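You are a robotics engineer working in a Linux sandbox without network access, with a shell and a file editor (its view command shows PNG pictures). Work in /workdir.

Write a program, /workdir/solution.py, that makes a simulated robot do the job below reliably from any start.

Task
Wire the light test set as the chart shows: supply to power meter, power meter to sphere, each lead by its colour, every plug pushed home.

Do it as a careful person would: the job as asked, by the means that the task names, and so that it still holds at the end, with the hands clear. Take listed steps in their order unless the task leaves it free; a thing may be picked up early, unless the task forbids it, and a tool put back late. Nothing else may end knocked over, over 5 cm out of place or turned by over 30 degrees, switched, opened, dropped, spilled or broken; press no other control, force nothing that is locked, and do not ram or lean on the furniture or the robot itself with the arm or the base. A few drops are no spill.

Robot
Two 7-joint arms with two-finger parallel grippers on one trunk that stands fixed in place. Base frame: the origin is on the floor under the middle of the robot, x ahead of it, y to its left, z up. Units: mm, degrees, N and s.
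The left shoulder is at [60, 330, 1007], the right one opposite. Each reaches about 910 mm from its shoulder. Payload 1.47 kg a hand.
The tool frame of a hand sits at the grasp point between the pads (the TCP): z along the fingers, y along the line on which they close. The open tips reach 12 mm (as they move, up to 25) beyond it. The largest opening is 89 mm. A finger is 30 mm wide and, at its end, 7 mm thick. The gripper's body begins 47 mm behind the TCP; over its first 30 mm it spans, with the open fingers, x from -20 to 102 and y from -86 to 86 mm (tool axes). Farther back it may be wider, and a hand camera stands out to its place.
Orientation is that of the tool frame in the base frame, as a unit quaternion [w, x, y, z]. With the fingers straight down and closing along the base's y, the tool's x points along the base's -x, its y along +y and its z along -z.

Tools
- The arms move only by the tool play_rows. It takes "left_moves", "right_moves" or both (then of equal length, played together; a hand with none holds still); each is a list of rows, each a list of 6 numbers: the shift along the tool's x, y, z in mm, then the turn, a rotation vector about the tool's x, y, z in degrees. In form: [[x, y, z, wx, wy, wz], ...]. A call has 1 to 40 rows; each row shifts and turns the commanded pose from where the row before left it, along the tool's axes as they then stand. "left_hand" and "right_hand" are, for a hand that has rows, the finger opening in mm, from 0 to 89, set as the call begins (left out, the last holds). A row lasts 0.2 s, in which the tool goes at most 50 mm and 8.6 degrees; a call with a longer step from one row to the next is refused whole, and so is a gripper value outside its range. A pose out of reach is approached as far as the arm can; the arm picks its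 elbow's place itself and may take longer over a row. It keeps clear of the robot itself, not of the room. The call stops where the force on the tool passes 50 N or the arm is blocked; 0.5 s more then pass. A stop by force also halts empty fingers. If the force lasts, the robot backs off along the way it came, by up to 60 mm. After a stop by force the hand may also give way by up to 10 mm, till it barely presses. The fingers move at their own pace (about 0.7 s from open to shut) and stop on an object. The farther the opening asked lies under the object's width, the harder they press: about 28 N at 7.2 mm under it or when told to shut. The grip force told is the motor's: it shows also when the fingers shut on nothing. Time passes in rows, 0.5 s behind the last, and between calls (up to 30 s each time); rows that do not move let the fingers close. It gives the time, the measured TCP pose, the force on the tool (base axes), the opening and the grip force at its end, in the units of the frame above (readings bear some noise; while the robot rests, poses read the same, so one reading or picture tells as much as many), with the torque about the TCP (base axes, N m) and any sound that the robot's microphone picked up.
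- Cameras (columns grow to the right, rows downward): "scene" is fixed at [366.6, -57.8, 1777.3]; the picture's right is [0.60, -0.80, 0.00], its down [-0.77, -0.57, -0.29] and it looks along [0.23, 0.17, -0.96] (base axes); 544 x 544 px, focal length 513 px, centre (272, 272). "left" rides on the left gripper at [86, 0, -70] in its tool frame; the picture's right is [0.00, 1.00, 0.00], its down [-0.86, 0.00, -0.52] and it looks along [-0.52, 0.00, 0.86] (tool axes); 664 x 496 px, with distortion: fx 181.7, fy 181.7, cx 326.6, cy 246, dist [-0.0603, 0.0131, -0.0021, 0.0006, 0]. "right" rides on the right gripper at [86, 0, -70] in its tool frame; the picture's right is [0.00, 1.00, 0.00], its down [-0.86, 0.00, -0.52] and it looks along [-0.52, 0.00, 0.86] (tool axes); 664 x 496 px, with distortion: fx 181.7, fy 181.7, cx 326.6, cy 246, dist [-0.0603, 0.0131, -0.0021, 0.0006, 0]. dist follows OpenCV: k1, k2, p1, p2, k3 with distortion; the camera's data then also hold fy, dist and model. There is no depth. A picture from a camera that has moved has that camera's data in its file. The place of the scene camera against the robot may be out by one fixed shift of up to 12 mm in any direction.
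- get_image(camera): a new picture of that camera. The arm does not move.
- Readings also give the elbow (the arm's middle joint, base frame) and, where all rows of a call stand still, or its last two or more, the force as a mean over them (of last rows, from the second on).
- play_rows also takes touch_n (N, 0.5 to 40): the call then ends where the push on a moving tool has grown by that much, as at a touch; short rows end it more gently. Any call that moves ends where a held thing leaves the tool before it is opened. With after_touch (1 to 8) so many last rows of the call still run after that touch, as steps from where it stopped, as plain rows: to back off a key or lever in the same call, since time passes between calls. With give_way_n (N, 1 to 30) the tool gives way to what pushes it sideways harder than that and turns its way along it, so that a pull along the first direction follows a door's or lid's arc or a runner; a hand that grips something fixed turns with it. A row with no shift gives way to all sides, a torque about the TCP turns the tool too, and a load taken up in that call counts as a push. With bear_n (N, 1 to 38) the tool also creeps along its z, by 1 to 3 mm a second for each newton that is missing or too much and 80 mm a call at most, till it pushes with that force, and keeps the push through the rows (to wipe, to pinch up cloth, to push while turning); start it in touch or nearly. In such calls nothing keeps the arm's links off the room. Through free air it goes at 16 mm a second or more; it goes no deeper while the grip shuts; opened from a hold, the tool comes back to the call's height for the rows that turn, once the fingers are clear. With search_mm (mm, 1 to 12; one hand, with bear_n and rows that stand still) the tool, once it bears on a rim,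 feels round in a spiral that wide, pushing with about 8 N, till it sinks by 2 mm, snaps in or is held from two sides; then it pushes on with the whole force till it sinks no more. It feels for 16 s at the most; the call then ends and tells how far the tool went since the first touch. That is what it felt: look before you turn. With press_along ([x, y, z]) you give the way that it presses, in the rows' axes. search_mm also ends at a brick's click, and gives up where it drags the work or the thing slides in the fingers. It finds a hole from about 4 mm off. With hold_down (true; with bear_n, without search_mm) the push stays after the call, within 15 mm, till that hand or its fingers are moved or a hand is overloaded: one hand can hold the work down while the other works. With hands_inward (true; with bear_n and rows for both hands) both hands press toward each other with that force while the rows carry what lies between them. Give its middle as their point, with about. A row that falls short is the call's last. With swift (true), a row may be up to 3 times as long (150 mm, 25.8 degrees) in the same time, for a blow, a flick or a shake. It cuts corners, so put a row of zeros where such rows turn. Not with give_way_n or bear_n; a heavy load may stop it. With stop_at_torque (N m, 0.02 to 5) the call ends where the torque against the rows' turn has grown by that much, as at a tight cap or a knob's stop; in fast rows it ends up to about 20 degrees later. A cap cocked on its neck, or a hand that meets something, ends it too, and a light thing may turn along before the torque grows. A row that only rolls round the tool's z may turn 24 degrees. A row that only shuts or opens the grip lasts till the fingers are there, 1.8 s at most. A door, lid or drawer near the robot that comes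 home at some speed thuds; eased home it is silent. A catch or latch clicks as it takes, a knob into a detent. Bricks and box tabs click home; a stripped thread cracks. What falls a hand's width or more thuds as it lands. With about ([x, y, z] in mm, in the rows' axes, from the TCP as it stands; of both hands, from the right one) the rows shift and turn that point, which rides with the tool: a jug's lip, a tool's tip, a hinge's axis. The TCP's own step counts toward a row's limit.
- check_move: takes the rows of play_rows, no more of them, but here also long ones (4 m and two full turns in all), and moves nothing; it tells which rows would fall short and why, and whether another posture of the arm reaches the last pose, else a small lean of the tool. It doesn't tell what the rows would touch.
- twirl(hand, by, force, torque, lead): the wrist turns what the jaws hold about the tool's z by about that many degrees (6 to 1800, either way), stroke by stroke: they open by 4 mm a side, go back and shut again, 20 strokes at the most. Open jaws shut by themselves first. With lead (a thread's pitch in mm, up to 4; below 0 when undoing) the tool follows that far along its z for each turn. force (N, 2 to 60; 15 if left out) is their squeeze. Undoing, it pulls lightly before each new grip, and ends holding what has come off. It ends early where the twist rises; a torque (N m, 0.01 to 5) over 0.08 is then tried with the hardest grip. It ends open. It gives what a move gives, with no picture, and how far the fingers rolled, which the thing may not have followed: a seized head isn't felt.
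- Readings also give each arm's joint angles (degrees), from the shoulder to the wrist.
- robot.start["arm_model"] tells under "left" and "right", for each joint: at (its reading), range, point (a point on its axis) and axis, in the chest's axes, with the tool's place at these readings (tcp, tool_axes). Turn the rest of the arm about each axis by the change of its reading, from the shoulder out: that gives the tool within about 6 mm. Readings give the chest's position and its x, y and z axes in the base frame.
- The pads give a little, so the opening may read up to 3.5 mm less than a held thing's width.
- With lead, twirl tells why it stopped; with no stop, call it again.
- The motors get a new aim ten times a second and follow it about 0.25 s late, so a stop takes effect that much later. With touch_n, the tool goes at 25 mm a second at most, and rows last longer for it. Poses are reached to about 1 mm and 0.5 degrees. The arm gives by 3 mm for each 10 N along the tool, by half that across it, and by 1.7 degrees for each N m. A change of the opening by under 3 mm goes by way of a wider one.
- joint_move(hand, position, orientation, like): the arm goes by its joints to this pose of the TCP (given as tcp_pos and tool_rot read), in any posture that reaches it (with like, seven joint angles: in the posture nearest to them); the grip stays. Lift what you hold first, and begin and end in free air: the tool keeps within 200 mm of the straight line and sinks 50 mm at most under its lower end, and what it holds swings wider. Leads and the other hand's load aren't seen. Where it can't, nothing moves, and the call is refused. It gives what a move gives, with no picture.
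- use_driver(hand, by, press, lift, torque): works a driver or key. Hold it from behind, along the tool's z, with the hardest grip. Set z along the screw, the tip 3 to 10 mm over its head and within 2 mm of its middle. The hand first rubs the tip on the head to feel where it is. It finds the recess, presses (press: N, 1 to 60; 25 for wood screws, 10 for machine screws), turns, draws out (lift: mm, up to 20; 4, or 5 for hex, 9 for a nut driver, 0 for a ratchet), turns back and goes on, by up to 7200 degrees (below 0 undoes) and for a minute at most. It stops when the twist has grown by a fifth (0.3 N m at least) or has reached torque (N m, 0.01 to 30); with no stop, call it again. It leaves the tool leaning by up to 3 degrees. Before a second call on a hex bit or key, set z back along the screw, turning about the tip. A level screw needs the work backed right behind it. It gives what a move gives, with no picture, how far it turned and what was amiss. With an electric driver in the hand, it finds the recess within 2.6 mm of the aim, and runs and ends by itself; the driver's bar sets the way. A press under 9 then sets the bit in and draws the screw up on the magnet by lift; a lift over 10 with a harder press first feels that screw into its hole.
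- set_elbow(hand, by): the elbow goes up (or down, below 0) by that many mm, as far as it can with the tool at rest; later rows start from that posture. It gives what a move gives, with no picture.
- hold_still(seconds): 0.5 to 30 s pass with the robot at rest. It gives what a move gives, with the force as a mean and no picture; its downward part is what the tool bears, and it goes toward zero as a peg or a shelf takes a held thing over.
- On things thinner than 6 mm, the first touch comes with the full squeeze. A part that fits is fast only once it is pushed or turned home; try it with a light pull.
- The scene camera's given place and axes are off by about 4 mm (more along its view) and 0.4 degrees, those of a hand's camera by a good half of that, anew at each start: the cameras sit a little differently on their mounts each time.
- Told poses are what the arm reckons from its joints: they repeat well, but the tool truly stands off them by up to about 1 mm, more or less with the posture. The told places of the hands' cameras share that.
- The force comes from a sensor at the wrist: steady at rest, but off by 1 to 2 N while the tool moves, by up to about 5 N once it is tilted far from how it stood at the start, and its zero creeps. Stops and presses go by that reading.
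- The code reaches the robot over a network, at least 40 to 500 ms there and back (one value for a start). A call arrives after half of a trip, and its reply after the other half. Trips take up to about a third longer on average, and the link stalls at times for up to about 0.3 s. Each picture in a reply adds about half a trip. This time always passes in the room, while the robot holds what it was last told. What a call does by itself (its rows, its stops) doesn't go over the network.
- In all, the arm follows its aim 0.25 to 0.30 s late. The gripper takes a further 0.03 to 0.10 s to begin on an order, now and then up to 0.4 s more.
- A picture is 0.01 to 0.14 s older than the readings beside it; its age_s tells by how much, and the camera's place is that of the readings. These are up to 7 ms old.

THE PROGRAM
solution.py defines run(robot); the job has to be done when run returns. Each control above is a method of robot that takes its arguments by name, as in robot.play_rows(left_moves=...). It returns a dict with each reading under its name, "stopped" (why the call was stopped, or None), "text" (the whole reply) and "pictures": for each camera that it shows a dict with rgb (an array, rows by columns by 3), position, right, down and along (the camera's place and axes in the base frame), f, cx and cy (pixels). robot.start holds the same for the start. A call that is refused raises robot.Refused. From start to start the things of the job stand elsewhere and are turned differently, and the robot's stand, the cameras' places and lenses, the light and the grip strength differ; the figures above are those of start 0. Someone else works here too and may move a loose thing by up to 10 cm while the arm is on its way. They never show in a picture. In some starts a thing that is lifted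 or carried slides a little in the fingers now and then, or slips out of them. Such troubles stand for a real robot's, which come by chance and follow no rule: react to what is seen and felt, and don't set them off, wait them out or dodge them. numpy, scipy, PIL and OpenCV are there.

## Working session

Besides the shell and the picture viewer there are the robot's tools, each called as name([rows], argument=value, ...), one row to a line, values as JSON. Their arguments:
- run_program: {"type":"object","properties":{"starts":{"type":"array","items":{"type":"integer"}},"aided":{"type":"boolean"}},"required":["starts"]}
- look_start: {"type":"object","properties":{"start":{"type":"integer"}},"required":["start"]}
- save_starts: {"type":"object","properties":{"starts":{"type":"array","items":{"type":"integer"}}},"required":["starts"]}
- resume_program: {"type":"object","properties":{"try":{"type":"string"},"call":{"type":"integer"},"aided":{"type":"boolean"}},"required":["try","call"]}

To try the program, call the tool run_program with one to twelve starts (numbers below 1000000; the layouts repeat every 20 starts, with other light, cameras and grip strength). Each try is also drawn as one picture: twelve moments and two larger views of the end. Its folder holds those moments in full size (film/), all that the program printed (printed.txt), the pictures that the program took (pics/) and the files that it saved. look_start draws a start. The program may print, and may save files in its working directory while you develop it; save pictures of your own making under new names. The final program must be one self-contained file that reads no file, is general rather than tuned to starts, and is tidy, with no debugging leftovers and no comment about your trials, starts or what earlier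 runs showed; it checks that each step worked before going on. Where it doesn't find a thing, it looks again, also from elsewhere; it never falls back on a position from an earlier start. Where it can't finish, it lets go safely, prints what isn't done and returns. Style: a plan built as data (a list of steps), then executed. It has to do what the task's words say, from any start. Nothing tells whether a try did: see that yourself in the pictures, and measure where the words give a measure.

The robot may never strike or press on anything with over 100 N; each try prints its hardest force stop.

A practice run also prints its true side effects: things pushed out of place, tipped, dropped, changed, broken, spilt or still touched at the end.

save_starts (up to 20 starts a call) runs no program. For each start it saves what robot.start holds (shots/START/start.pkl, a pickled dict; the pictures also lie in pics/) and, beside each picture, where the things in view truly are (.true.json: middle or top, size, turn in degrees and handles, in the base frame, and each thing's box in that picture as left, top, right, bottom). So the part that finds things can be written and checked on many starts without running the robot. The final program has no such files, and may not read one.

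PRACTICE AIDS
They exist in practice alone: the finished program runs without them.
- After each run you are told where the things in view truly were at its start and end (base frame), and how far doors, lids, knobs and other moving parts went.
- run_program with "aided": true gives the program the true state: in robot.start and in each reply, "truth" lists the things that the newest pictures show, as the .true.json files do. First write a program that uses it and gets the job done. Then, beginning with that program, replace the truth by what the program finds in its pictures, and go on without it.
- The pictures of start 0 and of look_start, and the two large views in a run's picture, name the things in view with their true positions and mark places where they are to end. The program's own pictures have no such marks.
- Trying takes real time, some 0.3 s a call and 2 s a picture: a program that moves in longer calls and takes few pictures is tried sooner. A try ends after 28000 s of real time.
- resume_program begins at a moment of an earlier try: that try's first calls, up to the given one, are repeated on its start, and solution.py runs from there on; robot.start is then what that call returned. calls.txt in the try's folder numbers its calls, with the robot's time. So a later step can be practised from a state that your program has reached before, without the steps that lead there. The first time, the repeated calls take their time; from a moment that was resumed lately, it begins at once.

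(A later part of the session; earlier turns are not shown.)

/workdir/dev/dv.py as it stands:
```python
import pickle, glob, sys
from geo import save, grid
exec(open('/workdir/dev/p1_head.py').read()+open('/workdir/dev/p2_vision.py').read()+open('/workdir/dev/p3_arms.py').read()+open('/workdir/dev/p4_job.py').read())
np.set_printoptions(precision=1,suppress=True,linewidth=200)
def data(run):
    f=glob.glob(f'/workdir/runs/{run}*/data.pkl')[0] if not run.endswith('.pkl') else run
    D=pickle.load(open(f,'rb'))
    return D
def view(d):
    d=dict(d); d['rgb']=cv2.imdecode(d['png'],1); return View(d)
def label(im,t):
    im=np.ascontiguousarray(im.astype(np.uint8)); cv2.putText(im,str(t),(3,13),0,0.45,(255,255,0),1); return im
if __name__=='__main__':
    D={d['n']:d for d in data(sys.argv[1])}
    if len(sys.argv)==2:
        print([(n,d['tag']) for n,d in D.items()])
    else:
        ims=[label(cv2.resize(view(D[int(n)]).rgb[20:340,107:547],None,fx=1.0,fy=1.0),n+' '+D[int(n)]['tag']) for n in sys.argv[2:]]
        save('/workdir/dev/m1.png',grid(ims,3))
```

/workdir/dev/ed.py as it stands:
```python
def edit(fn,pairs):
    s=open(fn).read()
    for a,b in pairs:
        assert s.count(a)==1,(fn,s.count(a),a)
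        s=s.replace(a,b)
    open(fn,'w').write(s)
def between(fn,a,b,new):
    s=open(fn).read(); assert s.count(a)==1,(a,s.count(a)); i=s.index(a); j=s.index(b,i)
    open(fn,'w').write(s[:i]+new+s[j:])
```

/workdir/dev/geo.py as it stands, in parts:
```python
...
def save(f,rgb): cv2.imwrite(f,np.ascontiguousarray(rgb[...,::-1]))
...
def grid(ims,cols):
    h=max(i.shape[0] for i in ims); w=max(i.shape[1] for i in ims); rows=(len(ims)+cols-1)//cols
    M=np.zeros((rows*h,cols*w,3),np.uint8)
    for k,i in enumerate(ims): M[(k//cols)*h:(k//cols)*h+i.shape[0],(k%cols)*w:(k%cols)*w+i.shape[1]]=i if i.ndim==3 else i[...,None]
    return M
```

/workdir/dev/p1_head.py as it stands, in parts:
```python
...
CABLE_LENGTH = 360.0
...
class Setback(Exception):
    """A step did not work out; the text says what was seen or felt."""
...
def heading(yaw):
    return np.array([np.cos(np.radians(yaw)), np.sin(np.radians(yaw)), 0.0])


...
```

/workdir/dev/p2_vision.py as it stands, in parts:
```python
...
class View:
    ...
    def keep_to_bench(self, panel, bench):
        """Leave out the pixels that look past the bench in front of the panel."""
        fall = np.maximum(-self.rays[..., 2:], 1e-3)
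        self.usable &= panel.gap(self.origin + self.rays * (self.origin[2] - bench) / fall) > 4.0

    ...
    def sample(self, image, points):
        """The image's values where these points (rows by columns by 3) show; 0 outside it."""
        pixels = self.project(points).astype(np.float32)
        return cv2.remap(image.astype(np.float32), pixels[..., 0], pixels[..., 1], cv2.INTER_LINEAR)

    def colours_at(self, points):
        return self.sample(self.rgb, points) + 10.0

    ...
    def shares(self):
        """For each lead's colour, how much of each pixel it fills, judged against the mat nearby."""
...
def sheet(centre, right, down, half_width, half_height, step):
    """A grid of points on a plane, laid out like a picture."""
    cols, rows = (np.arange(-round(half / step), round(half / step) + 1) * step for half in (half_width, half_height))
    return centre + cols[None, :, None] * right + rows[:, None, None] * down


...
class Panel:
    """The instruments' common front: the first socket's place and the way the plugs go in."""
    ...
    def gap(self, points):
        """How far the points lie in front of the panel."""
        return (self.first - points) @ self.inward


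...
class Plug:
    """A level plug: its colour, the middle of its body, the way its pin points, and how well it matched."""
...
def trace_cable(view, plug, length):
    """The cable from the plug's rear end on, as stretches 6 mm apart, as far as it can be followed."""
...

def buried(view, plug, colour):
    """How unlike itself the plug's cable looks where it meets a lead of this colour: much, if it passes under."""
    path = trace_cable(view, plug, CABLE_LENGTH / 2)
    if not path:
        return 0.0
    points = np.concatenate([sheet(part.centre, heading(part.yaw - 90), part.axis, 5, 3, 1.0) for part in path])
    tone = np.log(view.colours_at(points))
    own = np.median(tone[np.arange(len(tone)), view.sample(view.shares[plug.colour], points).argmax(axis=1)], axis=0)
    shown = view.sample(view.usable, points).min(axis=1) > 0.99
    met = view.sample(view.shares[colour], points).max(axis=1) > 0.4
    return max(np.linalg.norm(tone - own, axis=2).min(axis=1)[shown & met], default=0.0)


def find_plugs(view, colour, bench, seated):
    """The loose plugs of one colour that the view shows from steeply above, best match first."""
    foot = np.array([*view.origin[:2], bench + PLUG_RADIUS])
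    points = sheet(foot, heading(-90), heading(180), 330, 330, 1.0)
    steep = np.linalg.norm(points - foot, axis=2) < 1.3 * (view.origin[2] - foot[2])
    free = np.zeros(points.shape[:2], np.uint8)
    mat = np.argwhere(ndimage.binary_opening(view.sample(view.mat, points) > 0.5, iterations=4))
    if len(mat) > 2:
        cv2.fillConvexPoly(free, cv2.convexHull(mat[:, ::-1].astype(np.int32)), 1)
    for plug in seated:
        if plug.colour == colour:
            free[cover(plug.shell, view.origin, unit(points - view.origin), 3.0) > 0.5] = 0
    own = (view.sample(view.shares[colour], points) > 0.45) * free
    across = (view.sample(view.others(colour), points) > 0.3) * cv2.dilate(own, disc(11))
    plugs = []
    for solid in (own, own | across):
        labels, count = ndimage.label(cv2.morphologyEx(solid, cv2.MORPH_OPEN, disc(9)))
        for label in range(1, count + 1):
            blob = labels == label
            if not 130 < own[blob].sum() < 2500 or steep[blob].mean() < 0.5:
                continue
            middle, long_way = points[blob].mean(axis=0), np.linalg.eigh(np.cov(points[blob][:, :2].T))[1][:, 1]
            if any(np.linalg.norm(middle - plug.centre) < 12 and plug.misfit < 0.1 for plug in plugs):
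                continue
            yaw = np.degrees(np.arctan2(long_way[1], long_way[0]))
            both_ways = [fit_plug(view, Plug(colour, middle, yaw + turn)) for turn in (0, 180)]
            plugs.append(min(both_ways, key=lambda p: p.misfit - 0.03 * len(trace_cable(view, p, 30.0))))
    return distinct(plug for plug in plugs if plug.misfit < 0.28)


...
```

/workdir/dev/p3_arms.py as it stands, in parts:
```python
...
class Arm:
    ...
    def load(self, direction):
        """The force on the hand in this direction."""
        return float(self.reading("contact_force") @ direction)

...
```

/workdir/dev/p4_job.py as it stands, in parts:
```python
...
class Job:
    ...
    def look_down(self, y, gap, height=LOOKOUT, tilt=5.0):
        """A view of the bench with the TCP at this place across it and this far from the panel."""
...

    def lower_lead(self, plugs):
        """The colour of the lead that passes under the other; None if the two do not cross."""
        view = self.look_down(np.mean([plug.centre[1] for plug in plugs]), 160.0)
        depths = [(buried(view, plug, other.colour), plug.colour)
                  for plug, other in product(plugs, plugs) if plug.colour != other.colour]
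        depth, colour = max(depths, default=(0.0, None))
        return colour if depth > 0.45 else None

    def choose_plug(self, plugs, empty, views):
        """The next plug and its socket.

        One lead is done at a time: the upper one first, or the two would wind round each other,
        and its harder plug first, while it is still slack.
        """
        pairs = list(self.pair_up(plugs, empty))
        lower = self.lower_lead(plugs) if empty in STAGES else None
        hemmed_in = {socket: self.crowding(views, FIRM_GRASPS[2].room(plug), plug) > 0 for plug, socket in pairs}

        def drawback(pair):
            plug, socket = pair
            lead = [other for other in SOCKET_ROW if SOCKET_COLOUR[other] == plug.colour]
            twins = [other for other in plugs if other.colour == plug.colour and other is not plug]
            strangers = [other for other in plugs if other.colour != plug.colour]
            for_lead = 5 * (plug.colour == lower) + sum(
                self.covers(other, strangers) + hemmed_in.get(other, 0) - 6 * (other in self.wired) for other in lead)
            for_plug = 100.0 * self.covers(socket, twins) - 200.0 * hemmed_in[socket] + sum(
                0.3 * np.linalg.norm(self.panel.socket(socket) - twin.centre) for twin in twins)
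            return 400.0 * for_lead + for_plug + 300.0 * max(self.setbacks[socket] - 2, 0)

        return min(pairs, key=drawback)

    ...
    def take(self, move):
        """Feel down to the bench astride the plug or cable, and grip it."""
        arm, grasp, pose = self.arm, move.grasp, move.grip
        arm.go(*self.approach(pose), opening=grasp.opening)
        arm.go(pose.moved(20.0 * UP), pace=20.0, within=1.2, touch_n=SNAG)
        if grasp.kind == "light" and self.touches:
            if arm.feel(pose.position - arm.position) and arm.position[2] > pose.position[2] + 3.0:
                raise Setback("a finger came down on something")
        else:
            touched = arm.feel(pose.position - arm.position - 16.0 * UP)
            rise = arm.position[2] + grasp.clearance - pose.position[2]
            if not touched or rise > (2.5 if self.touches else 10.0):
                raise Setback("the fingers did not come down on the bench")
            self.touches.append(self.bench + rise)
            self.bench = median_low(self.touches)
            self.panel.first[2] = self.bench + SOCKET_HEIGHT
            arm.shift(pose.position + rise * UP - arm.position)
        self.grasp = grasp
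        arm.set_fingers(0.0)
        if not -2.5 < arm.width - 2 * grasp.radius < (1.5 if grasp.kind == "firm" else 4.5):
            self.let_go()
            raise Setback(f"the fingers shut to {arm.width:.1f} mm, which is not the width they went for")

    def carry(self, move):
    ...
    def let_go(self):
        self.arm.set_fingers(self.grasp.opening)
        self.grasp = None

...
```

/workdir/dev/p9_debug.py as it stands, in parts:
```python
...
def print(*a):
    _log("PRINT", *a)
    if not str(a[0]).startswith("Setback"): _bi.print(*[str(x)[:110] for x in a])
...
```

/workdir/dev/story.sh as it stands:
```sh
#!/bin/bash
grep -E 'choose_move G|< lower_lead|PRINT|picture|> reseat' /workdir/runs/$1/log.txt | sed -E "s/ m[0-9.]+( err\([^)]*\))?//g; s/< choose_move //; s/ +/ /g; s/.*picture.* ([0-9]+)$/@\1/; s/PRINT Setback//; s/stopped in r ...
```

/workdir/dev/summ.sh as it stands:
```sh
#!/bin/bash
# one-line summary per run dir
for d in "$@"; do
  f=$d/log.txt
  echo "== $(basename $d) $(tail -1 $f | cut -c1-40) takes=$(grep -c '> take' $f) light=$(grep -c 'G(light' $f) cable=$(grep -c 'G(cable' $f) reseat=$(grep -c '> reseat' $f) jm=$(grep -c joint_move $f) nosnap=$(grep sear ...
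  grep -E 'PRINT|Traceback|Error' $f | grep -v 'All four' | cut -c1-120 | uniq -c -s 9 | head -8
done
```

run_program(starts=[27,28,37,30,29,34,20,39], aided=true)

```text
start 27: the program ran to its end; ended at 907 s after 444 calls; force stops 0; side effects: none; picture: runs/013_start27/film.png
truly, at the start (base frame, mm): red lead middle [399.0, 157.0, 742.0]; red plug middle [521.0, 182.0, 747.0], turned -102.0 degrees; red plug middle [500.0, 85.0, 747.0], turned -102.0 degrees; black lead middle [490.0, -127.0, 743.0]; black plug middle [607.0, -84.0, 747.0], turned -93.0 degrees; black plug middle [601.0, -184.0, 747.0], turned -94.0 degrees; yellow lead middle [438.0, -190.0, 743.0]; yellow plug middle [552.0, -134.0, 747.0], turned -86.0 degrees; yellow plug middle [550.0, -235.0, 747.0], turned -87.0 degrees; blue lead middle [410.0, -283.0, 743.0]; blue plug middle [529.0, -305.0, 747.0], turned -124.0 degrees; blue plug middle [480.0, -389.0, 747.0], turned -124.0 degrees
truly, at the end (base frame, mm): red lead middle [544.0, 76.0, 759.0]; red plug middle [652.0, 160.0, 780.0], turned -90.0 degrees; red plug middle [652.0, -5.0, 780.0], turned -90.0 degrees; black lead middle [543.0, 21.0, 760.0]; black plug middle [652.0, 100.0, 780.0], turned -90.0 degrees; black plug middle [652.0, -60.0, 780.0], turned -90.0 degrees; yellow lead middle [573.0, -254.0, 766.0]; yellow plug middle [652.0, -140.0, 780.0], turned -90.0 degrees; yellow plug middle [652.0, -360.0, 780.0], turned -90.0 degrees; blue lead middle [574.0, -298.0, 774.0]; blue plug middle [652.0, -195.0, 780.0], turned -89.0 degrees; blue plug middle [652.0, -300.0, 780.0], turned -90.0 degrees
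All four leads are wired as the chart shows.

start 28: the program ran to its end; ended at 443 s after 213 calls; force stops 0; side effects: none; picture: runs/013_start28/film.png
truly, at the start (base frame, mm): red lead middle [436.0, 287.0, 742.0]; red plug middle [550.0, 329.0, 747.0], turned -91.0 degrees; red plug middle [548.0, 231.0, 747.0], turned -98.0 degrees; black lead middle [417.0, 174.0, 742.0]; black plug middle [542.0, 182.0, 747.0], turned -103.0 degrees; black plug middle [507.0, 89.0, 747.0], turned -111.0 degrees; yellow lead middle [413.0, -61.0, 743.0]; yellow plug middle [509.0, 20.0, 747.0], turned -75.0 degrees; yellow plug middle [536.0, -77.0, 747.0], turned -73.0 degrees; blue lead middle [383.0, -149.0, 743.0]; blue plug middle [518.0, -162.0, 747.0], turned -108.0 degrees; blue plug middle [454.0, -231.0, 747.0], turned -112.0 degrees
truly, at the end (base frame, mm): red lead middle [494.0, 227.0, 760.0]; red plug middle [602.0, 310.0, 780.0], turned -90.0 degrees; red plug middle [602.0, 145.0, 780.0], turned -90.0 degrees; black lead middle [494.0, 168.0, 760.0]; black plug middle [602.0, 250.0, 780.0], turned -90.0 degrees; black plug middle [602.0, 90.0, 780.0], turned -90.0 degrees; yellow lead middle [500.0, -100.0, 763.0]; yellow plug middle [602.0, 10.0, 780.0], turned -90.0 degrees; yellow plug middle [602.0, -210.0, 780.0], turned -91.0 degrees; blue lead middle [495.0, -109.0, 762.0]; blue plug middle [602.0, -45.0, 780.0], turned -90.0 degrees; blue plug middle [602.0, -150.0, 780.0], turned -90.0 degrees
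All four leads are wired as the chart shows.

start 37: the program ran to its end; ended at 403 s after 213 calls; force stops 0; side effects: none; picture: runs/013_start37/film.png
truly, at the start (base frame, mm): red lead middle [369.0, 192.0, 742.0]; red plug middle [487.0, 227.0, 747.0], turned -98.0 degrees; red plug middle [476.0, 127.0, 747.0], turned -98.0 degrees; black lead middle [471.0, 109.0, 742.0]; black plug middle [595.0, 97.0, 747.0], turned -119.0 degrees; black plug middle [546.0, 10.0, 747.0], turned -119.0 degrees; yellow lead middle [434.0, -143.0, 743.0]; yellow plug middle [554.0, -111.0, 747.0], turned -99.0 degrees; yellow plug middle [538.0, -210.0, 747.0], turned -98.0 degrees; blue lead middle [421.0, -240.0, 743.0]; blue plug middle [543.0, -255.0, 747.0], turned -124.0 degrees; blue plug middle [493.0, -344.0, 747.0], turned -121.0 degrees
truly, at the end (base frame, mm): red lead middle [544.0, 128.0, 760.0]; red plug middle [652.0, 210.0, 780.0], turned -90.0 degrees; red plug middle [652.0, 45.0, 780.0], turned -90.0 degrees; black lead middle [544.0, 67.0, 760.0]; black plug middle [652.0, 150.0, 780.0], turned -90.0 degrees; black plug middle [652.0, -10.0, 780.0], turned -90.0 degrees; yellow lead middle [550.0, -199.0, 763.0]; yellow plug middle [652.0, -90.0, 780.0], turned -90.0 degrees; yellow plug middle [652.0, -310.0, 780.0], turned -91.0 degrees; blue lead middle [545.0, -210.0, 762.0]; blue plug middle [652.0, -145.0, 780.0], turned -90.0 degrees; blue plug middle [652.0, -250.0, 780.0], turned -90.0 degrees
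All four leads are wired as the chart shows.

start 30: the program ran to its end; ended at 566 s after 235 calls; force stops 0; side effects: none; picture: runs/013_start30/film.png
truly, at the start (base frame, mm): red lead middle [434.0, 130.0, 742.0]; red plug middle [544.0, 189.0, 747.0], turned -86.0 degrees; red plug middle [551.0, 90.0, 747.0], turned -86.0 degrees; black lead middle [381.0, -51.0, 742.0]; black plug middle [493.0, 2.0, 747.0], turned -88.0 degrees; black plug middle [496.0, -98.0, 747.0], turned -88.0 degrees; yellow lead middle [420.0, -230.0, 743.0]; yellow plug middle [513.0, -153.0, 747.0], turned -71.0 degrees; yellow plug middle [546.0, -247.0, 747.0], turned -71.0 degrees; blue lead middle [317.0, -212.0, 741.0]; blue plug middle [441.0, -202.0, 747.0], turned -109.0 degrees; blue plug middle [409.0, -296.0, 747.0], turned -109.0 degrees
truly, at the end (base frame, mm): red lead middle [494.0, 79.0, 760.0]; red plug middle [602.0, 160.0, 780.0], turned -90.0 degrees; red plug middle [602.0, -5.0, 780.0], turned -90.0 degrees; black lead middle [493.0, 21.0, 760.0]; black plug middle [602.0, 100.0, 780.0], turned -90.0 degrees; black plug middle [602.0, -60.0, 780.0], turned -90.0 degrees; yellow lead middle [502.0, -245.0, 760.0]; yellow plug middle [602.0, -140.0, 780.0], turned -90.0 degrees; yellow plug middle [602.0, -360.0, 780.0], turned -90.0 degrees; blue lead middle [492.0, -262.0, 760.0]; blue plug middle [602.0, -195.0, 780.0], turned -90.0 degrees; blue plug middle [602.0, -300.0, 780.0], turned -90.0 degrees
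All four leads are wired as the chart shows.

start 29: the program ran to its end; ended at 491 s after 262 calls; force stops 0; side effects: none; picture: runs/013_start29/film.png
truly, at the start (base frame, mm): red lead middle [310.0, 292.0, 742.0]; red plug middle [415.0, 360.0, 747.0], turned -81.0 degrees; red plug middle [431.0, 261.0, 747.0], turned -81.0 degrees; black lead middle [393.0, 84.0, 742.0]; black plug middle [498.0, 150.0, 747.0], turned -82.0 degrees; black plug middle [513.0, 51.0, 747.0], turned -82.0 degrees; yellow lead middle [382.0, -71.0, 742.0]; yellow plug middle [479.0, 7.0, 747.0], turned -75.0 degrees; yellow plug middle [505.0, -90.0, 747.0], turned -75.0 degrees; blue lead middle [283.0, -91.0, 743.0]; blue plug middle [404.0, -59.0, 747.0], turned -96.0 degrees; blue plug middle [388.0, -154.0, 747.0], turned -98.0 degrees
truly, at the end (base frame, mm): red lead middle [444.0, 227.0, 759.0]; red plug middle [552.0, 310.0, 780.0], turned -90.0 degrees; red plug middle [552.0, 145.0, 780.0], turned -91.0 degrees; black lead middle [443.0, 172.0, 760.0]; black plug middle [552.0, 250.0, 780.0], turned -90.0 degrees; black plug middle [552.0, 90.0, 780.0], turned -90.0 degrees; yellow lead middle [451.0, -99.0, 762.0]; yellow plug middle [552.0, 10.0, 780.0], turned -90.0 degrees; yellow plug middle [552.0, -210.0, 780.0], turned -90.0 degrees; blue lead middle [441.0, -100.0, 759.0]; blue plug middle [552.0, -45.0, 780.0], turned -90.0 degrees; blue plug middle [552.0, -150.0, 780.0], turned -90.0 degrees
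All four leads are wired as the chart shows.

start 34: the program ran to its end; ended at 473 s after 256 calls; force stops 0; side effects: none; picture: runs/013_start34/film.png
truly, at the start (base frame, mm): red lead middle [473.0, 96.0, 742.0]; red plug middle [561.0, 184.0, 747.0], turned -69.0 degrees; red plug middle [597.0, 90.0, 747.0], turned -69.0 degrees; black lead middle [423.0, -39.0, 742.0]; black plug middle [535.0, 14.0, 747.0], turned -88.0 degrees; black plug middle [538.0, -86.0, 747.0], turned -88.0 degrees; yellow lead middle [473.0, -250.0, 744.0]; yellow plug middle [543.0, -148.0, 747.0], turned -58.0 degrees; yellow plug middle [597.0, -233.0, 747.0], turned -58.0 degrees; blue lead middle [477.0, -330.0, 742.0]; blue plug middle [599.0, -353.0, 747.0], turned -125.0 degrees; blue plug middle [542.0, -436.0, 747.0], turned -125.0 degrees
truly, at the end (base frame, mm): red lead middle [544.0, 78.0, 760.0]; red plug middle [652.0, 160.0, 780.0], turned -90.0 degrees; red plug middle [652.0, -5.0, 780.0], turned -90.0 degrees; black lead middle [543.0, 21.0, 760.0]; black plug middle [652.0, 100.0, 780.0], turned -90.0 degrees; black plug middle [652.0, -60.0, 780.0], turned -91.0 degrees; yellow lead middle [552.0, -249.0, 759.0]; yellow plug middle [652.0, -140.0, 780.0], turned -90.0 degrees; yellow plug middle [652.0, -360.0, 780.0], turned -90.0 degrees; blue lead middle [541.0, -252.0, 759.0]; blue plug middle [652.0, -195.0, 780.0], turned -90.0 degrees
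All four leads are wired as the chart shows.

start 20: the program ran to its end; ended at 450 s after 239 calls; force stops 0; side effects: none; picture: runs/013_start20/film.png
truly, at the start (base frame, mm): red lead middle [397.0, 124.0, 739.0]; red plug middle [491.0, 204.0, 747.0], turned -73.0 degrees; red plug middle [519.0, 109.0, 747.0], turned -73.0 degrees; black lead middle [509.0, 59.0, 745.0]; black plug middle [600.0, 137.0, 747.0], turned -71.0 degrees; black plug middle [632.0, 42.0, 747.0], turned -71.0 degrees; yellow lead middle [502.0, -46.0, 742.0]; yellow plug middle [620.0, -8.0, 747.0], turned -96.0 degrees; yellow plug middle [610.0, -107.0, 747.0], turned -96.0 degrees; blue lead middle [445.0, -261.0, 742.0]; blue plug middle [554.0, -201.0, 747.0], turned -85.0 degrees; blue plug middle [563.0, -301.0, 747.0], turned -85.0 degrees
truly, at the end (base frame, mm): red lead middle [596.0, 188.0, 760.0]; red plug middle [702.0, 260.0, 780.0], turned -90.0 degrees; red plug middle [702.0, 95.0, 780.0], turned -89.0 degrees; black lead middle [596.0, 123.0, 760.0]; black plug middle [702.0, 200.0, 780.0], turned -90.0 degrees; black plug middle [702.0, 40.0, 780.0], turned -90.0 degrees; yellow lead middle [601.0, -149.0, 760.0]; yellow plug middle [702.0, -40.0, 780.0], turned -90.0 degrees; yellow plug middle [702.0, -260.0, 780.0], turned -90.0 degrees; blue lead middle [591.0, -144.0, 759.0]; blue plug middle [702.0, -95.0, 780.0], turned -90.0 degrees; blue plug middle [702.0, -200.0, 780.0], turned -90.0 degrees
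All four leads are wired as the chart shows.

start 39: the program ran to its end; ended at 575 s after 254 calls; force stops 0; side effects: none; picture: runs/013_start39/film.png
truly, at the start (base frame, mm): red lead middle [321.0, 150.0, 742.0]; red plug middle [403.0, 244.0, 747.0], turned -64.0 degrees; red plug middle [445.0, 153.0, 747.0], turned -66.0 degrees; black lead middle [419.0, 145.0, 743.0]; black plug middle [543.0, 165.0, 747.0], turned -103.0 degrees; black plug middle [517.0, 69.0, 747.0], turned -106.0 degrees; yellow lead middle [383.0, -43.0, 742.0]; yellow plug middle [496.0, 7.0, 747.0], turned -90.0 degrees; yellow plug middle [496.0, -93.0, 747.0], turned -90.0 degrees; blue lead middle [392.0, -272.0, 742.0]; blue plug middle [483.0, -187.0, 747.0], turned -71.0 degrees; blue plug middle [515.0, -281.0, 747.0], turned -71.0 degrees
truly, at the end (base frame, mm): red lead middle [494.0, 226.0, 760.0]; red plug middle [602.0, 310.0, 780.0], turned -90.0 degrees; red plug middle [602.0, 145.0, 780.0], turned -90.0 degrees; black lead middle [494.0, 169.0, 760.0]; black plug middle [602.0, 250.0, 780.0], turned -90.0 degrees; black plug middle [602.0, 90.0, 780.0], turned -90.0 degrees; yellow lead middle [501.0, -99.0, 761.0]; yellow plug middle [602.0, 10.0, 780.0], turned -90.0 degrees; yellow plug middle [602.0, -210.0, 780.0], turned -91.0 degrees; blue lead middle [491.0, -102.0, 759.0]; blue plug middle [602.0, -45.0, 780.0], turned -90.0 degrees; blue plug middle [602.0, -150.0, 780.0], turned -90.0 degrees
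All four leads are wired as the chart shows.
```

```bash
cd /workdir/dev && ./summ.sh ../runs/013_start*; ./story.sh 013_start27; grep -h 'lower_lead [a-z]*$' ../runs/013_*/log.txt | grep '<'; grep shows ../runs/013_start34/log.txt | tail -8
```

```text
== 013_start20 [ 450.1] real seconds 498 takes=9 light=1 cable=0 reseat=0 jm=2 nosnap=0 falseshows=0
      1 [  59.3] PRINT Setback: the fingers shut to 25.9 mm, which is not the width they went for.
== 013_start27 [ 907.1] real seconds 985 takes=18 light=5 cable=2 reseat=0 jm=3 nosnap=0 falseshows=0
      1 [ 432.1] PRINT Setback: the fingers did not come down on the bench.
      1 [ 540.2] PRINT Setback: the plug does not sit right in the fingers.
      1 [ 671.4] PRINT Setback: the right arm was stopped: stopped in row 8 (right hand): the force on the tool changed by as mu
      1 [ 748.1] PRINT Setback: the fingers did not come down on the bench.
== 013_start28 [ 442.4] real seconds 455 takes=8 light=0 cable=0 reseat=0 jm=2 nosnap=0 falseshows=0
== 013_start29 [ 490.4] real seconds 512 takes=10 light=1 cable=1 reseat=0 jm=2 nosnap=0 falseshows=0
      1 [ 148.6] PRINT Setback: the left arm was stopped: stopped in row 4 (left hand): the force on the tool changed by as much
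== 013_start30 [ 565.7] real seconds 538 takes=9 light=0 cable=1 reseat=0 jm=2 nosnap=0 falseshows=0
== 013_start34 [ 472.8] real seconds 514 takes=10 light=0 cable=2 reseat=0 jm=2 nosnap=0 falseshows=0
== 013_start37 [ 403.2] real seconds 480 takes=8 light=0 cable=0 reseat=0 jm=2 nosnap=0 falseshows=0
== 013_start39 [ 575.0] real seconds 602 takes=10 light=0 cable=1 reseat=0 jm=2 nosnap=0 falseshows=0
      1 [ 164.0] PRINT Setback: the fingers did not come down on the bench.
@5 @10 @12 @16 @22 @25 @28
[ 47.8] G(firm o26 t10 a-5 c1.2 r0) cost 0 back 0 <red [496.2 85.6 747.1] -12> to [583.5 -4.9 780.1] -0 @36 @46 @49
[ 99.9] G(firm o26 t10 a-5 c1.2 r0) cost 0 back 0 <red [520.1 188.1 747.3] 35> to [583.7 160.1 780.3] -0 @57 @71 @74
[ 153.9] G(firm o26 t10 a-5 c1.2 r0) cost 0 back 0 <black [605.3 -84.4 747.1] -3> to [583.6 100.1 780.1] -0 @82 @92 @95
[ 204.7] G(firm o26 t10 a-5 c1.2 r0) cost 0 back 0 <black [ 596.7 -183.2 747.2] -24> to [583.4 -59.9 780.2] -0 @103 @113 @116 @119
[ 256.5] < lower_lead yellow @122
[ 259.1] G(firm o26 t10 a-5 c1.2 r0) cost 0 back 0 <blue [ 526.9 -303. 747.2] -34> to [ 583.2 -194.9 780.2] -0 @130 @141 @144
[ 317.4] G(firm o26 t10 a-5 c1.2 r0) cost 0 back 0 <blue [ 477.5 -389.6 747.3] -56> to [ 583.1 -299.9 780.3] -0 @152 @163 @166 @169 @172
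[ 374.7] G(light o20 t4 a6 c4.8 r0) cost 80 back 0 <yellow [ 587.7 -218.2 747.3] -32> to [ 532.2 -359. 759.3] -0 @185 @188 @191 @194
[ 421.2] G(firm o18 t10 a-5 c1.2 r0) cost 95 back 0 <yellow [ 525.7 -356.6 747.3] -36> to [ 583. -359.9 780.3] -0
[ 432.1] : the fingers did not come down on the bench. @204 @207 @210 @213
[ 460.4] G(light o20 t14 a6 c4.8 r-180) cost 101 back 0 <yellow [ 525.5 -356.7 747.3] -36> to [ 503.2 -374.2 759.3] -0 @236 @240 @243 @246
[ 518.5] G(firm o18 t15 a-12 c1.2 r0) cost 11 back 0 <yellow [ 499.9 -366.7 747.3] -49> to [ 583. -359.9 780.3] -0 @254
[ 540.2] : the plug does not sit right in the fingers. @264 @267 @270 @273
[ 570.4] G(light o20 t4 a6 c4.8 r0) cost 80 back 0 <yellow [ 564.9 -344.3 747.3] -15> to [ 536.9 -372. 759.3] -0 @286 @289 @292 @295
[ 611.3] G(cable o17 t2 a0 c0.5 r0) cost 140 back 0 <yellow [ 463.3 -309. 742.3] -69> to [ 430. -220.5 745.3] -69 @309 @312 @315 @318
[ 653.3] G(cable o17 t2 a0 c0.5 r0) cost 144 back 0 <yellow [ 450.5 -250.6 742.3] -23> to [ 363.9 -214.2 745.3] -23
[ 671.4] : the right arm was stopped:  @334 @337
[ 690.9] G(firm o26 t10 a-5 c1.2 r0) cost 0 back 0 <yellow [ 522. -139.7 747.3] 3> to [ 583.3 -139.9 780.3] -0 @345 @355 @358
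[ 736.3] G(firm o26 t10 a-5 c1.2 r0) cost 0 back 0 <yellow [ 485.1 -281.7 747.3] -81> to [ 583. -359.9 780.3] -0
[ 748.1] : the fingers did not come down on the bench. @368 @371 @374 @377
[ 769.9] G(light o26 t14 a-14 c4.8 r0) cost 80 back 0 <yellow [ 484. -281.9 747.3] -91> to [ 532.4 -358.9 759.3] -0 @390 @393 @396 @399
[ 815.4] G(light o20 t14 a-14 c4.8 r0) cost 113 back 0 <yellow [ 528.2 -360.5 747.3] -19> to [ 510.5 -380.1 759.3] -0 @412 @415 @418 @421
[ 855.6] G(firm o18 t15 a-5 c1.2 r0) cost 5 back 0 <yellow [ 516.3 -357.2 747.3] 1> to [ 583. -359.9 780.3] -0 @429 @439 @442
[ 907.1] PRINT All four leads are wired as the chart shows. 
[  40.1] < lower_lead black
[  74.1] < lower_lead red
[ 256.5] < lower_lead yellow
[ 239.8] < lower_lead yellow
[ 301.5] < lower_lead yellow
[ 328.7] < lower_lead blue
[ 253.9] < lower_lead blue
[  38.1] < lower_lead black
[ 229.2] < lower_lead yellow
[  46.2] < lower_lead red
[ 465.4]       shows yellow [ 649.1 -359.7  780.3] True yellow
[ 465.4]       shows blue [ 648.6 -194.7  780.3] True blue
[ 465.4]       shows blue [ 648.9 -299.7  780.3] True blue
[ 468.3]       shows red [647.5 160.3 780.3] True red
[ 468.3]       shows red [648.   -4.7 780.3] True red
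[ 468.3]       shows black [647.7 100.3 780.3] True black
[ 468.3]       shows black [648.2 -59.7 780.3] True black
[ 472.8] PRINT All four leads are wired as the chart shows.
```

```bash
cd /workdir/dev && cat > t_u2.py <<'E'
from dv import *
import os,re
ims=[]
for r in sorted(glob.glob('/workdir/runs/'+sys.argv[1]+'*')):
    D={d['n']:d for d in pickle.load(open(r+'/data.pkl','rb'))}
    L=open(r+'/log.txt').read().splitlines()
    for i,l in enumerate(L):
        if '> lower_lead' in l:
            j=next(k for k in range(i,len(L)) if 'picture' in L[k]); n=int(L[j].split()[-1])
            res=L[j+1].split()[-1] if '< lower_lead' in L[j+1] else '-'
            if res!='-' or len(sys.argv)>2: ims.append(label(view(D[n]).rgb[0:270,127:527],f"{os.path.basename(r)[4:]} {n} {res}"))
save('m1.png',grid(ims[:16],4))
E
python t_u2.py 013
```

```text
(no output)
```

View /workdir/dev/m1.png

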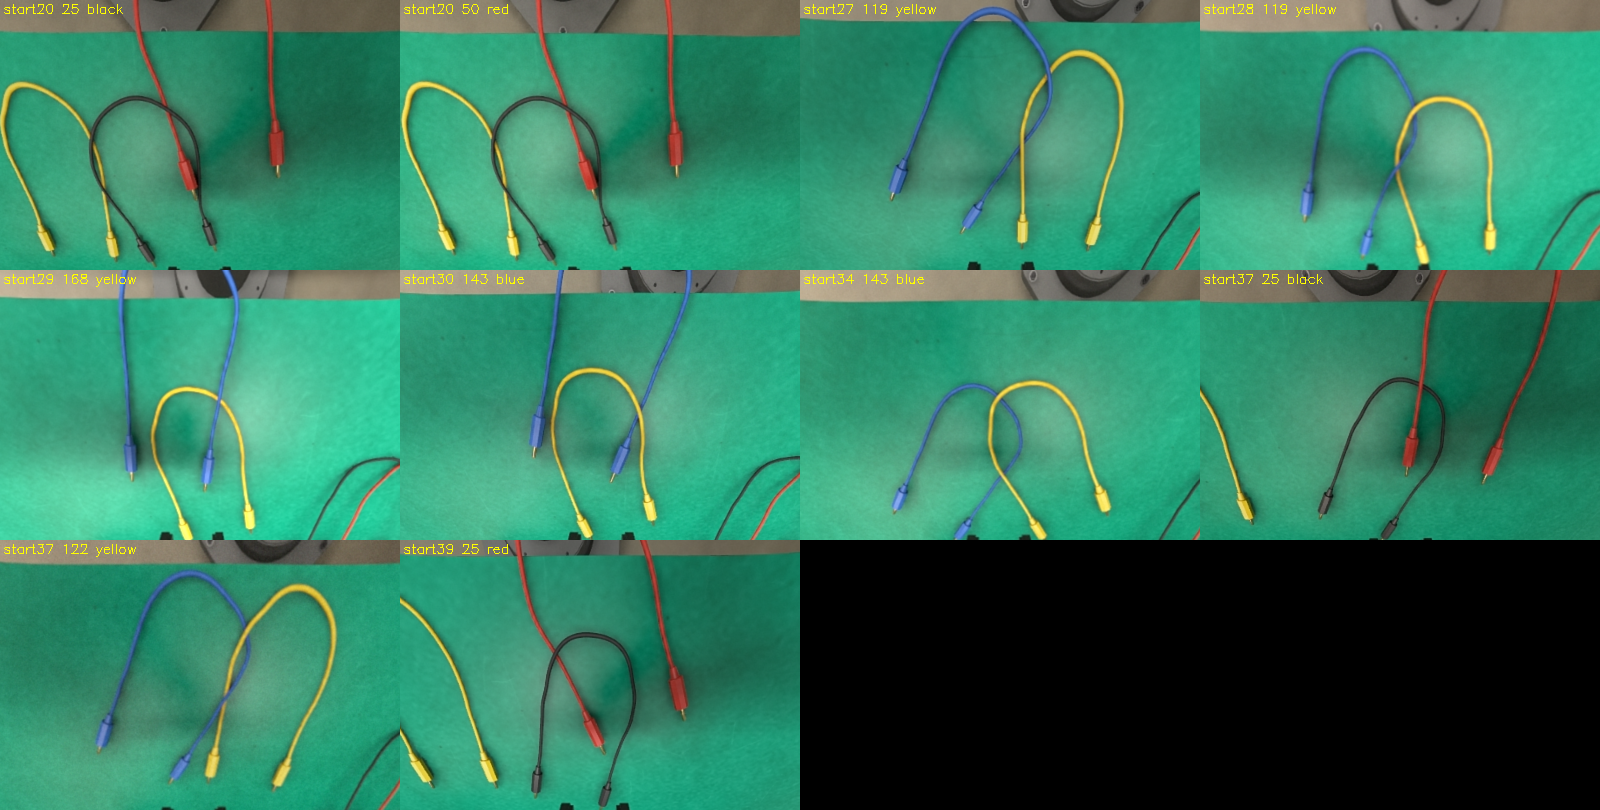

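```bash
cd /workdir/dev && cat > t_u3.py <<'E'
from dv import *
import os,re
def prof(view, plug, colour):
    path = trace_cable(view, plug, CABLE_LENGTH / 2)
    if not path: return []
    points = np.concatenate([sheet(part.centre, heading(part.yaw - 90), part.axis, 5, 3, 1.0) for part in path])
    tone = np.log(view.colours_at(points))
    own = np.median(tone[np.arange(len(tone)), view.sample(view.shares[plug.colour], points).argmax(axis=1)], axis=0)
    shown = view.sample(view.usable, points).min(axis=1) > 0.99
    met = view.sample(view.shares[colour], points).max(axis=1) > 0.4
    u=np.linalg.norm(tone - own, axis=2).min(axis=1)*(shown&met)
    lab,n=ndimage.label(u>0.25); out=[]
    for k in range(1,n+1):
        i=np.argmax(u*(lab==k)); out.append((round(float(u[i]),2),int(i*6/7),points[i,5,:2].round().tolist()))
    return out
for r in sorted(glob.glob('/workdir/runs/'+sys.argv[1]+'*')):
    DD=pickle.load(open(r+'/data.pkl','rb')); D={d['n']:d for d in DD}
    L=open(r+'/log.txt').read().splitlines()
    for i,l in enumerate(L):
        if '> lower_lead' in l:
            j=next(k for k in range(i,len(L)) if 'picture' in L[k]); n=int(L[j].split()[-1]); d=D[n]
            v=view(d); v.lens=(d['f'],d['fy'],d['cx'],d['cy']); P=Panel(d['first'],d['yaw']); v.keep_to_bench(P,d['bench'])
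            plugs=[Plug(c,np.array([float(x) for x in p.split()]),float(y)) for c,p,y in re.findall(r'<(\w+) \[([^\]]*)\] (-?\d+)',L[i-1])]
            cs={p.colour for p in plugs}
            out=[(p.colour,prof(v,p,o)) for p in plugs for o in cs if o!=p.colour]
            print(os.path.basename(r),n,[o for o in out if o[1]])
E
python t_u3.py 013
```

```text
013_start20 25 [('black', [(0.3, 30, [536.0, 114.0]), (0.77, 45, [529.0, 110.0]), (0.58, 83, [497.0, 101.0]), (0.27, 102, [469.0, 95.0]), (0.29, 113, [468.0, 96.0]), (0.33, 116, [459.0, 95.0]), (0.33, 129, [449.0, 89.0]), (0.34, 132, [440.0, 85.0]), (0.26, 139, [436.0, 84.0]), (0.33, 143, [440.0, 85.0]), (0.4, 174, [401.0, 71.0]), (0.27, 175, [403.0, 72.0])])]
013_start20 50 [('red', [(2.01, 54, [403.0, 179.0]), (2.44, 66, [391.0, 176.0])]), ('black', [(0.44, 30, [535.0, 112.0]), (0.82, 68, [505.0, 101.0]), (0.27, 83, [496.0, 100.0]), (0.26, 90, [478.0, 96.0]), (0.34, 104, [470.0, 94.0]), (0.33, 111, [465.0, 94.0]), (0.34, 128, [447.0, 87.0]), (0.37, 132, [440.0, 84.0]), (0.35, 143, [439.0, 84.0]), (0.27, 155, [428.0, 79.0]), (0.55, 175, [402.0, 69.0])])]
013_start20 147 []
013_start27 25 []
013_start27 119 [('yellow', [(0.91, 132, [385.0, -224.0]), (1.36, 141, [383.0, -223.0])]), ('blue', [(0.37, 66, [444.0, -245.0]), (0.52, 73, [441.0, -242.0]), (0.45, 83, [440.0, -241.0])])]
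013_start28 25 []
013_start28 119 [('yellow', [(0.61, 84, [419.0, -115.0]), (1.32, 98, [410.0, -115.0]), (0.26, 108, [397.0, -115.0]), (0.28, 119, [396.0, -114.0])]), ('blue', [(0.61, 138, [357.0, -98.0]), (0.76, 149, [357.0, -98.0])])]
013_start29 25 []
013_start29 168 [('yellow', [(1.14, 133, [325.0, -50.0]), (0.51, 143, [324.0, -52.0])])]
013_start30 25 []
013_start30 143 [('blue', [(0.27, 13, [395.0, -185.0]), (0.57, 18, [387.0, -182.0]), (0.57, 29, [387.0, -182.0]), (0.28, 35, [382.0, -180.0])])]
013_start34 25 []
013_start34 143 [('blue', [(0.46, 72, [509.0, -292.0]), (1.05, 80, [506.0, -290.0]), (0.44, 89, [504.0, -288.0]), (1.4, 174, [422.0, -295.0])]), ('blue', [(0.69, 168, [421.0, -296.0]), (1.42, 177, [422.0, -295.0])])]
013_start37 25 [('black', [(0.3, 174, [411.0, 138.0])]), ('black', [(0.68, 169, [410.0, 134.0]), (0.38, 177, [411.0, 138.0])])]
013_start37 122 [('yellow', [(0.31, 30, [469.0, -201.0]), (0.51, 42, [458.0, -198.0]), (0.99, 57, [450.0, -198.0]), (0.4, 65, [446.0, -197.0])]), ('blue', [(0.71, 132, [394.0, -183.0]), (0.71, 143, [394.0, -183.0])])]
013_start39 25 [('red', [(0.83, 48, [367.0, 116.0]), (0.91, 58, [366.0, 116.0])])]
013_start39 162 []
```

```bash
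cd /workdir/dev && python - <<'E'
from ed import *
between('p2_vision.py','def buried(view, plug, colour):','def find_plugs(','''def underpasses(view, plug, colour):
    """The places where the plug's cable goes out of sight under a lead of this colour, and comes out again."""
    path = [plug, *trace_cable(view, plug, CABLE_LENGTH / 2)]
    points = np.concatenate([sheet(part.centre, heading(part.yaw - 90), -part.axis, 5, 3, 1.0) for part in path])
    tone, own = np.log(view.colours_at(points)), view.sample(view.shares[plug.colour], points)
    unlike = np.linalg.norm(tone - np.median(tone[own >= 0.8 * own.max()], axis=0), axis=2)
    plain = unlike.min(axis=1) < 0.45 * np.median(unlike[:, 0])
    bridged = ndimage.binary_closing(np.pad(plain, 20), np.ones(40))[20:-20]
    met = view.sample(view.shares[colour], points).max(axis=1) > 0.4
    return points[bridged & ~plain & met].mean(axis=1)


''')
between('p4_job.py','    def lower_lead(self, plugs):','    def choose_plug(','''    def lower_lead(self, plugs):
        """The colour of the lead that passes under the other nearest to the panel; None if the two do not cross."""
        view = self.look_down(np.mean([plug.centre[1] for plug in plugs]), 160.0)
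        crossings = [(self.panel.gap(place), plug.colour) for plug, other in product(plugs, plugs)
                     if plug.colour != other.colour for place in underpasses(view, plug, other.colour)]
        return min(crossings, default=(0.0, None))[1]

''')
s=open('t_u3.py').read()
i=s.index('def prof'); j=s.index('for r in sorted')
s=s[:i]+'''def prof(view,plug,colour):
    p=underpasses(view,plug,colour)
    return [] if not len(p) else [len(p),p[:,0].round().astype(int).tolist()[::4]]
'''+s[j:]
open('t_u3.py','w').write(s)
E
python t_u3.py 013; grep -B14 'shut to 25.9' ../runs/013_start20/log.txt | cut -c1-220
```

```text
013_start20 25 [('black', [42, [532, 529, 506, 501, 497, 494, 491, 459, 456, 433, 403]])]
013_start20 50 [('black', [66, [535, 532, 529, 515, 511, 508, 504, 501, 497, 494, 490, 457, 454, 424, 418, 413, 405]])]
013_start20 147 []
013_start27 25 [('red', [1, [340]]), ('red', [1, [342]])]
013_start27 119 [('yellow', [6, [385, 383]]), ('blue', [19, [448, 445, 443, 440, 437]])]
013_start28 25 []
013_start28 119 [('yellow', [16, [419, 416, 413, 410]]), ('blue', [27, [405, 402, 400, 397, 361, 357, 354]])]
013_start29 25 []
013_start29 168 [('yellow', [5, [326, 324]]), ('blue', [2, [325]])]
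013_start30 25 []
013_start30 143 [('blue', [17, [395, 390, 387, 384, 381]])]
013_start34 25 []
013_start34 143 [('blue', [12, [509, 507, 504]])]
013_start37 25 [('red', [64, [337, 337, 337, 336, 336, 336, 336, 336, 336, 336, 336, 336, 336, 336, 336, 336]]), ('black', [2, [410]])]
013_start37 122 [('yellow', [11, [457, 453, 450]]), ('blue', [11, [397, 394, 391]])]
013_start39 25 [('red', [6, [368, 365]])]
013_start39 162 []
[  41.9] < look_again [<red [516.1 108.7 746.9] 18 m0.04 err(0.1,0.5,-0.1,1.0)>, ]
[  41.9] > choose_move meter IN L
[  44.1]     #30 play_rows l 4 {'left_hand': 26.0} p [591.1 188.9 854.9] ytr [0.2 2.2 0.2] F [-0.3  0.3 -0.2] w 25.7 J [ -45   53 -129] 
[  44.1]     picture {'camera': 'left'} 31
[  45.9]     #33 play_rows l 5 {'left_hand': 26.0} p [518.9  85.4 855.7] ytr [ 0.1  1.9 -0.2] F [ 0.3  0.9 -0.2] w 25.7 J [ -37   50 -115] 
[  45.9]     picture {'camera': 'left'} 34
[  45.9] < choose_move G(light o26 t4 a6 c4.8 r0) cost 80 back 0 <red [516.1 108.7 746.9] 18 m0.04 err(0.1,0.5,-0.1,1.0)> to [584.7  91.7 758.9] 0
[  45.9] > take meter IN L
[  48.6]     #36 play_rows l 6 {'left_hand': 26.0} p [520.9 109.7 830.6] ytr [18.   3.8  0.1] F [ 0.   0.3 -0.2] w 25.7 J [-39  47 -98] 
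[  51.1]     #37 play_rows l 3 {'touch_n': 7.0} p [520.2 110.  790.7] ytr [18.   3.8  0.1] F [ 0.2  0.5 -0.7] w 25.7 J [-36  51 -95] 
[  55.2]     #38 play_rows l 25 {'touch_n': 3.0} p [520.5 110.  769.3] ytr [18.   3.8  0.1] F [0.  0.7 1.3] w 25.9 J [-34  52 -94] stopped in row 18 (left hand): the force on the tool changed by as muc
[  56.1]     #39 play_rows l 1 {} p [520.4 110.2 773.7] ytr [18.   3.8  0.1] F [ 0.4  0.4 -0.2] w 25.7 J [-35  52 -94] 
[  57.5]     #40 play_rows l 3 {'left_hand': 0.0} p [521.4 108.  778.2] ytr [17.7  4.1 -0.4] F [-0.3 -0.3  8.2] w 0.0 J [-35  52 -94] 
[  59.3]     #41 play_rows l 3 {'left_hand': 26.0} p [521.4 108.1 778.5] ytr [17.7  4.  -0.4] F [ 0.  -0.2 -0.1] w 25.9 J [-35  51 -94] 
[  59.3] PRINT Setback: the fingers shut to 25.9 mm, which is not the width they went for.
```

```bash
cd /workdir/dev && python - <<'E'
from ed import *
between('p2_vision.py','def underpasses(view, plug, colour):','def find_plugs(','''def underpasses(view, plug, colour):
    """The places where the plug's cable goes out of sight under a lead of this colour, and soon comes out again."""
    path = [plug, *trace_cable(view, plug, CABLE_LENGTH / 2)]
    points = np.concatenate([sheet(part.centre, heading(part.yaw - 90), -part.axis, 5, 3, 1.0) for part in path])
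    tone, own = np.log(view.colours_at(points)), view.sample(view.shares[plug.colour], points)
    unlike = np.linalg.norm(tone - np.median(tone[own >= 0.8 * own.max()], axis=0), axis=2).min(axis=1)
    followed = ndimage.binary_closing(np.pad(own.max(axis=1) > 0.45, 20), np.ones(40))[20:-20]
    met = view.sample(view.shares[colour], points).max(axis=1) > 0.4
    return points[np.logical_and.accumulate(followed) & met & (unlike > 0.4)].mean(axis=1)


''')
edit('p4_job.py',[('if grasp.kind == "light" and self.touches:','if grasp.kind == "light":'),
('''        if not -2.5 < arm.width - 2 * grasp.radius < (1.5 if grasp.kind == "firm" else 4.5):
            self.let_go()
            raise Setback(f"the fingers shut to {arm.width:.1f} mm, which is not the width they went for")
''','''        width = arm.width
        if not -2.5 < width - 2 * grasp.radius < (1.5 if grasp.kind == "firm" else 4.5):
            self.let_go()
            raise Setback(f"the fingers shut to {width:.1f} mm, which is not the width they went for")
''')])
E
python t_u3.py 013; for s in 29 30 34 39; do ./story.sh 013_start$s | grep -v 'cost 0 back 0' ; done
```

```text
013_start20 25 []
013_start20 50 [('red', [2, [386]])]
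013_start20 147 []
013_start27 25 [('red', [2, [340]]), ('red', [5, [341, 342]])]
013_start27 119 [('yellow', [7, [386, 383]]), ('blue', [11, [445, 443, 440]])]
013_start28 25 []
013_start28 119 [('blue', [5, [358, 355]])]
013_start29 25 []
013_start29 168 [('yellow', [7, [327, 324]])]
013_start30 25 []
013_start30 143 [('blue', [7, [389, 386]])]
013_start34 25 []
013_start34 143 [('blue', [8, [420, 422]])]
013_start37 25 [('red', [1, [338]]), ('black', [2, [410]])]
013_start37 122 [('yellow', [14, [458, 455, 452, 448]]), ('blue', [8, [396, 393]])]
013_start39 25 [('red', [1, [297]]), ('red', [7, [369, 366]])]
013_start39 162 []
@5 @10 @12 @16 @22 @25 @28
[ 136.1] G(light o26 t4 a6 c4.8 r180) cost 812 back 26 <black [494.2 148.7 747.4] -173> to [441.9 236.7 759.4] -0
[ 148.6] : the left arm was stopped:  @93 @96 @99 @102
[ 174.7] G(cable o17 t2 a0 c0.5 r0) cost 136 back 0 <black [408.9 140.6 742.4] 3> to [331.2 136.8 745.4] 3 @117 @120
[ 206.9] G(firm o21 t10 a-5 c1.2 r0) cost 1 back 0 <black [411.8 144.4 747.4] 3> to [483.3 248.3 780.4] -0 @128 @138 @141
[ 301.5] < lower_lead yellow @171
[ 490.4] PRINT All four leads are wired as the chart shows. 
@5 @10 @12 @16 @22 @25 @28
[ 166.1] G(cable o17 t2 a0 c0.5 r0) cost 124 back 0 <black [445.1 0.9 741.5] 3> to [391.1 -1.6 744.5] 3 @91 @94
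[ 328.7] < lower_lead blue @146
[ 489.1] G(firm o26 t10 a-5 c1.2 r0) cost 0 back 37 <blue [ 437.8 -200.6 746.8] -20> to [ 531. -193.7 779.8] 0 @218 @230 @233
[ 565.7] PRINT All four leads are wired as the chart shows. 
@5 @10 @12 @16 @22 @25 @28
[ 129.8] G(cable o17 t2 a0 c0.5 r0) cost 124 back 0 <black [489.1 11.7 742.3] 4> to [435.2 8.2 745.3] 4 @92 @95
[ 253.9] < lower_lead blue @146
[ 345.7] G(cable o17 t2 a0 c0.5 r0) cost 156 back 0 <blue [ 481.2 -273.3 742.3] -26> to [ 346.5 -207.7 745.3] -26 @209 @212
[ 422.1] G(firm o26 t10 a-5 c1.2 r0) cost 0 back 37 <blue [ 486.8 -256.9 747.3] 3> to [ 582.6 -194.9 780.3] 0 @241 @251 @254
[ 472.8] PRINT All four leads are wired as the chart shows. 
@5 @10 @12 @16 @22 @25
[ 46.2] < lower_lead red @28
[ 154.6] G(firm o18 t10 a-5 c1.2 r0) cost 119 back 0 <red [446.5 153. 747.2] 23> to [532.1 143.8 780.2] 0
[ 164.0] : the fingers did not come down on the bench. @87 @90 @93 @96
[ 186.6] G(cable o17 t2 a0 c0.5 r0) cost 124 back 0 <red [405.9 136.5 742.2] 23> to [356.2 115.4 745.2] 23 @110 @113
[ 399.1] G(firm o26 t10 a-5 c1.2 r0) cost 0 back 37 <blue [ 479.7 -183.9 747.2] 5> to [532.4 -46.2 780.2] 0 @194 @204 @207
[ 575.0] PRINT All four leads are wired as the chart shows. 
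```

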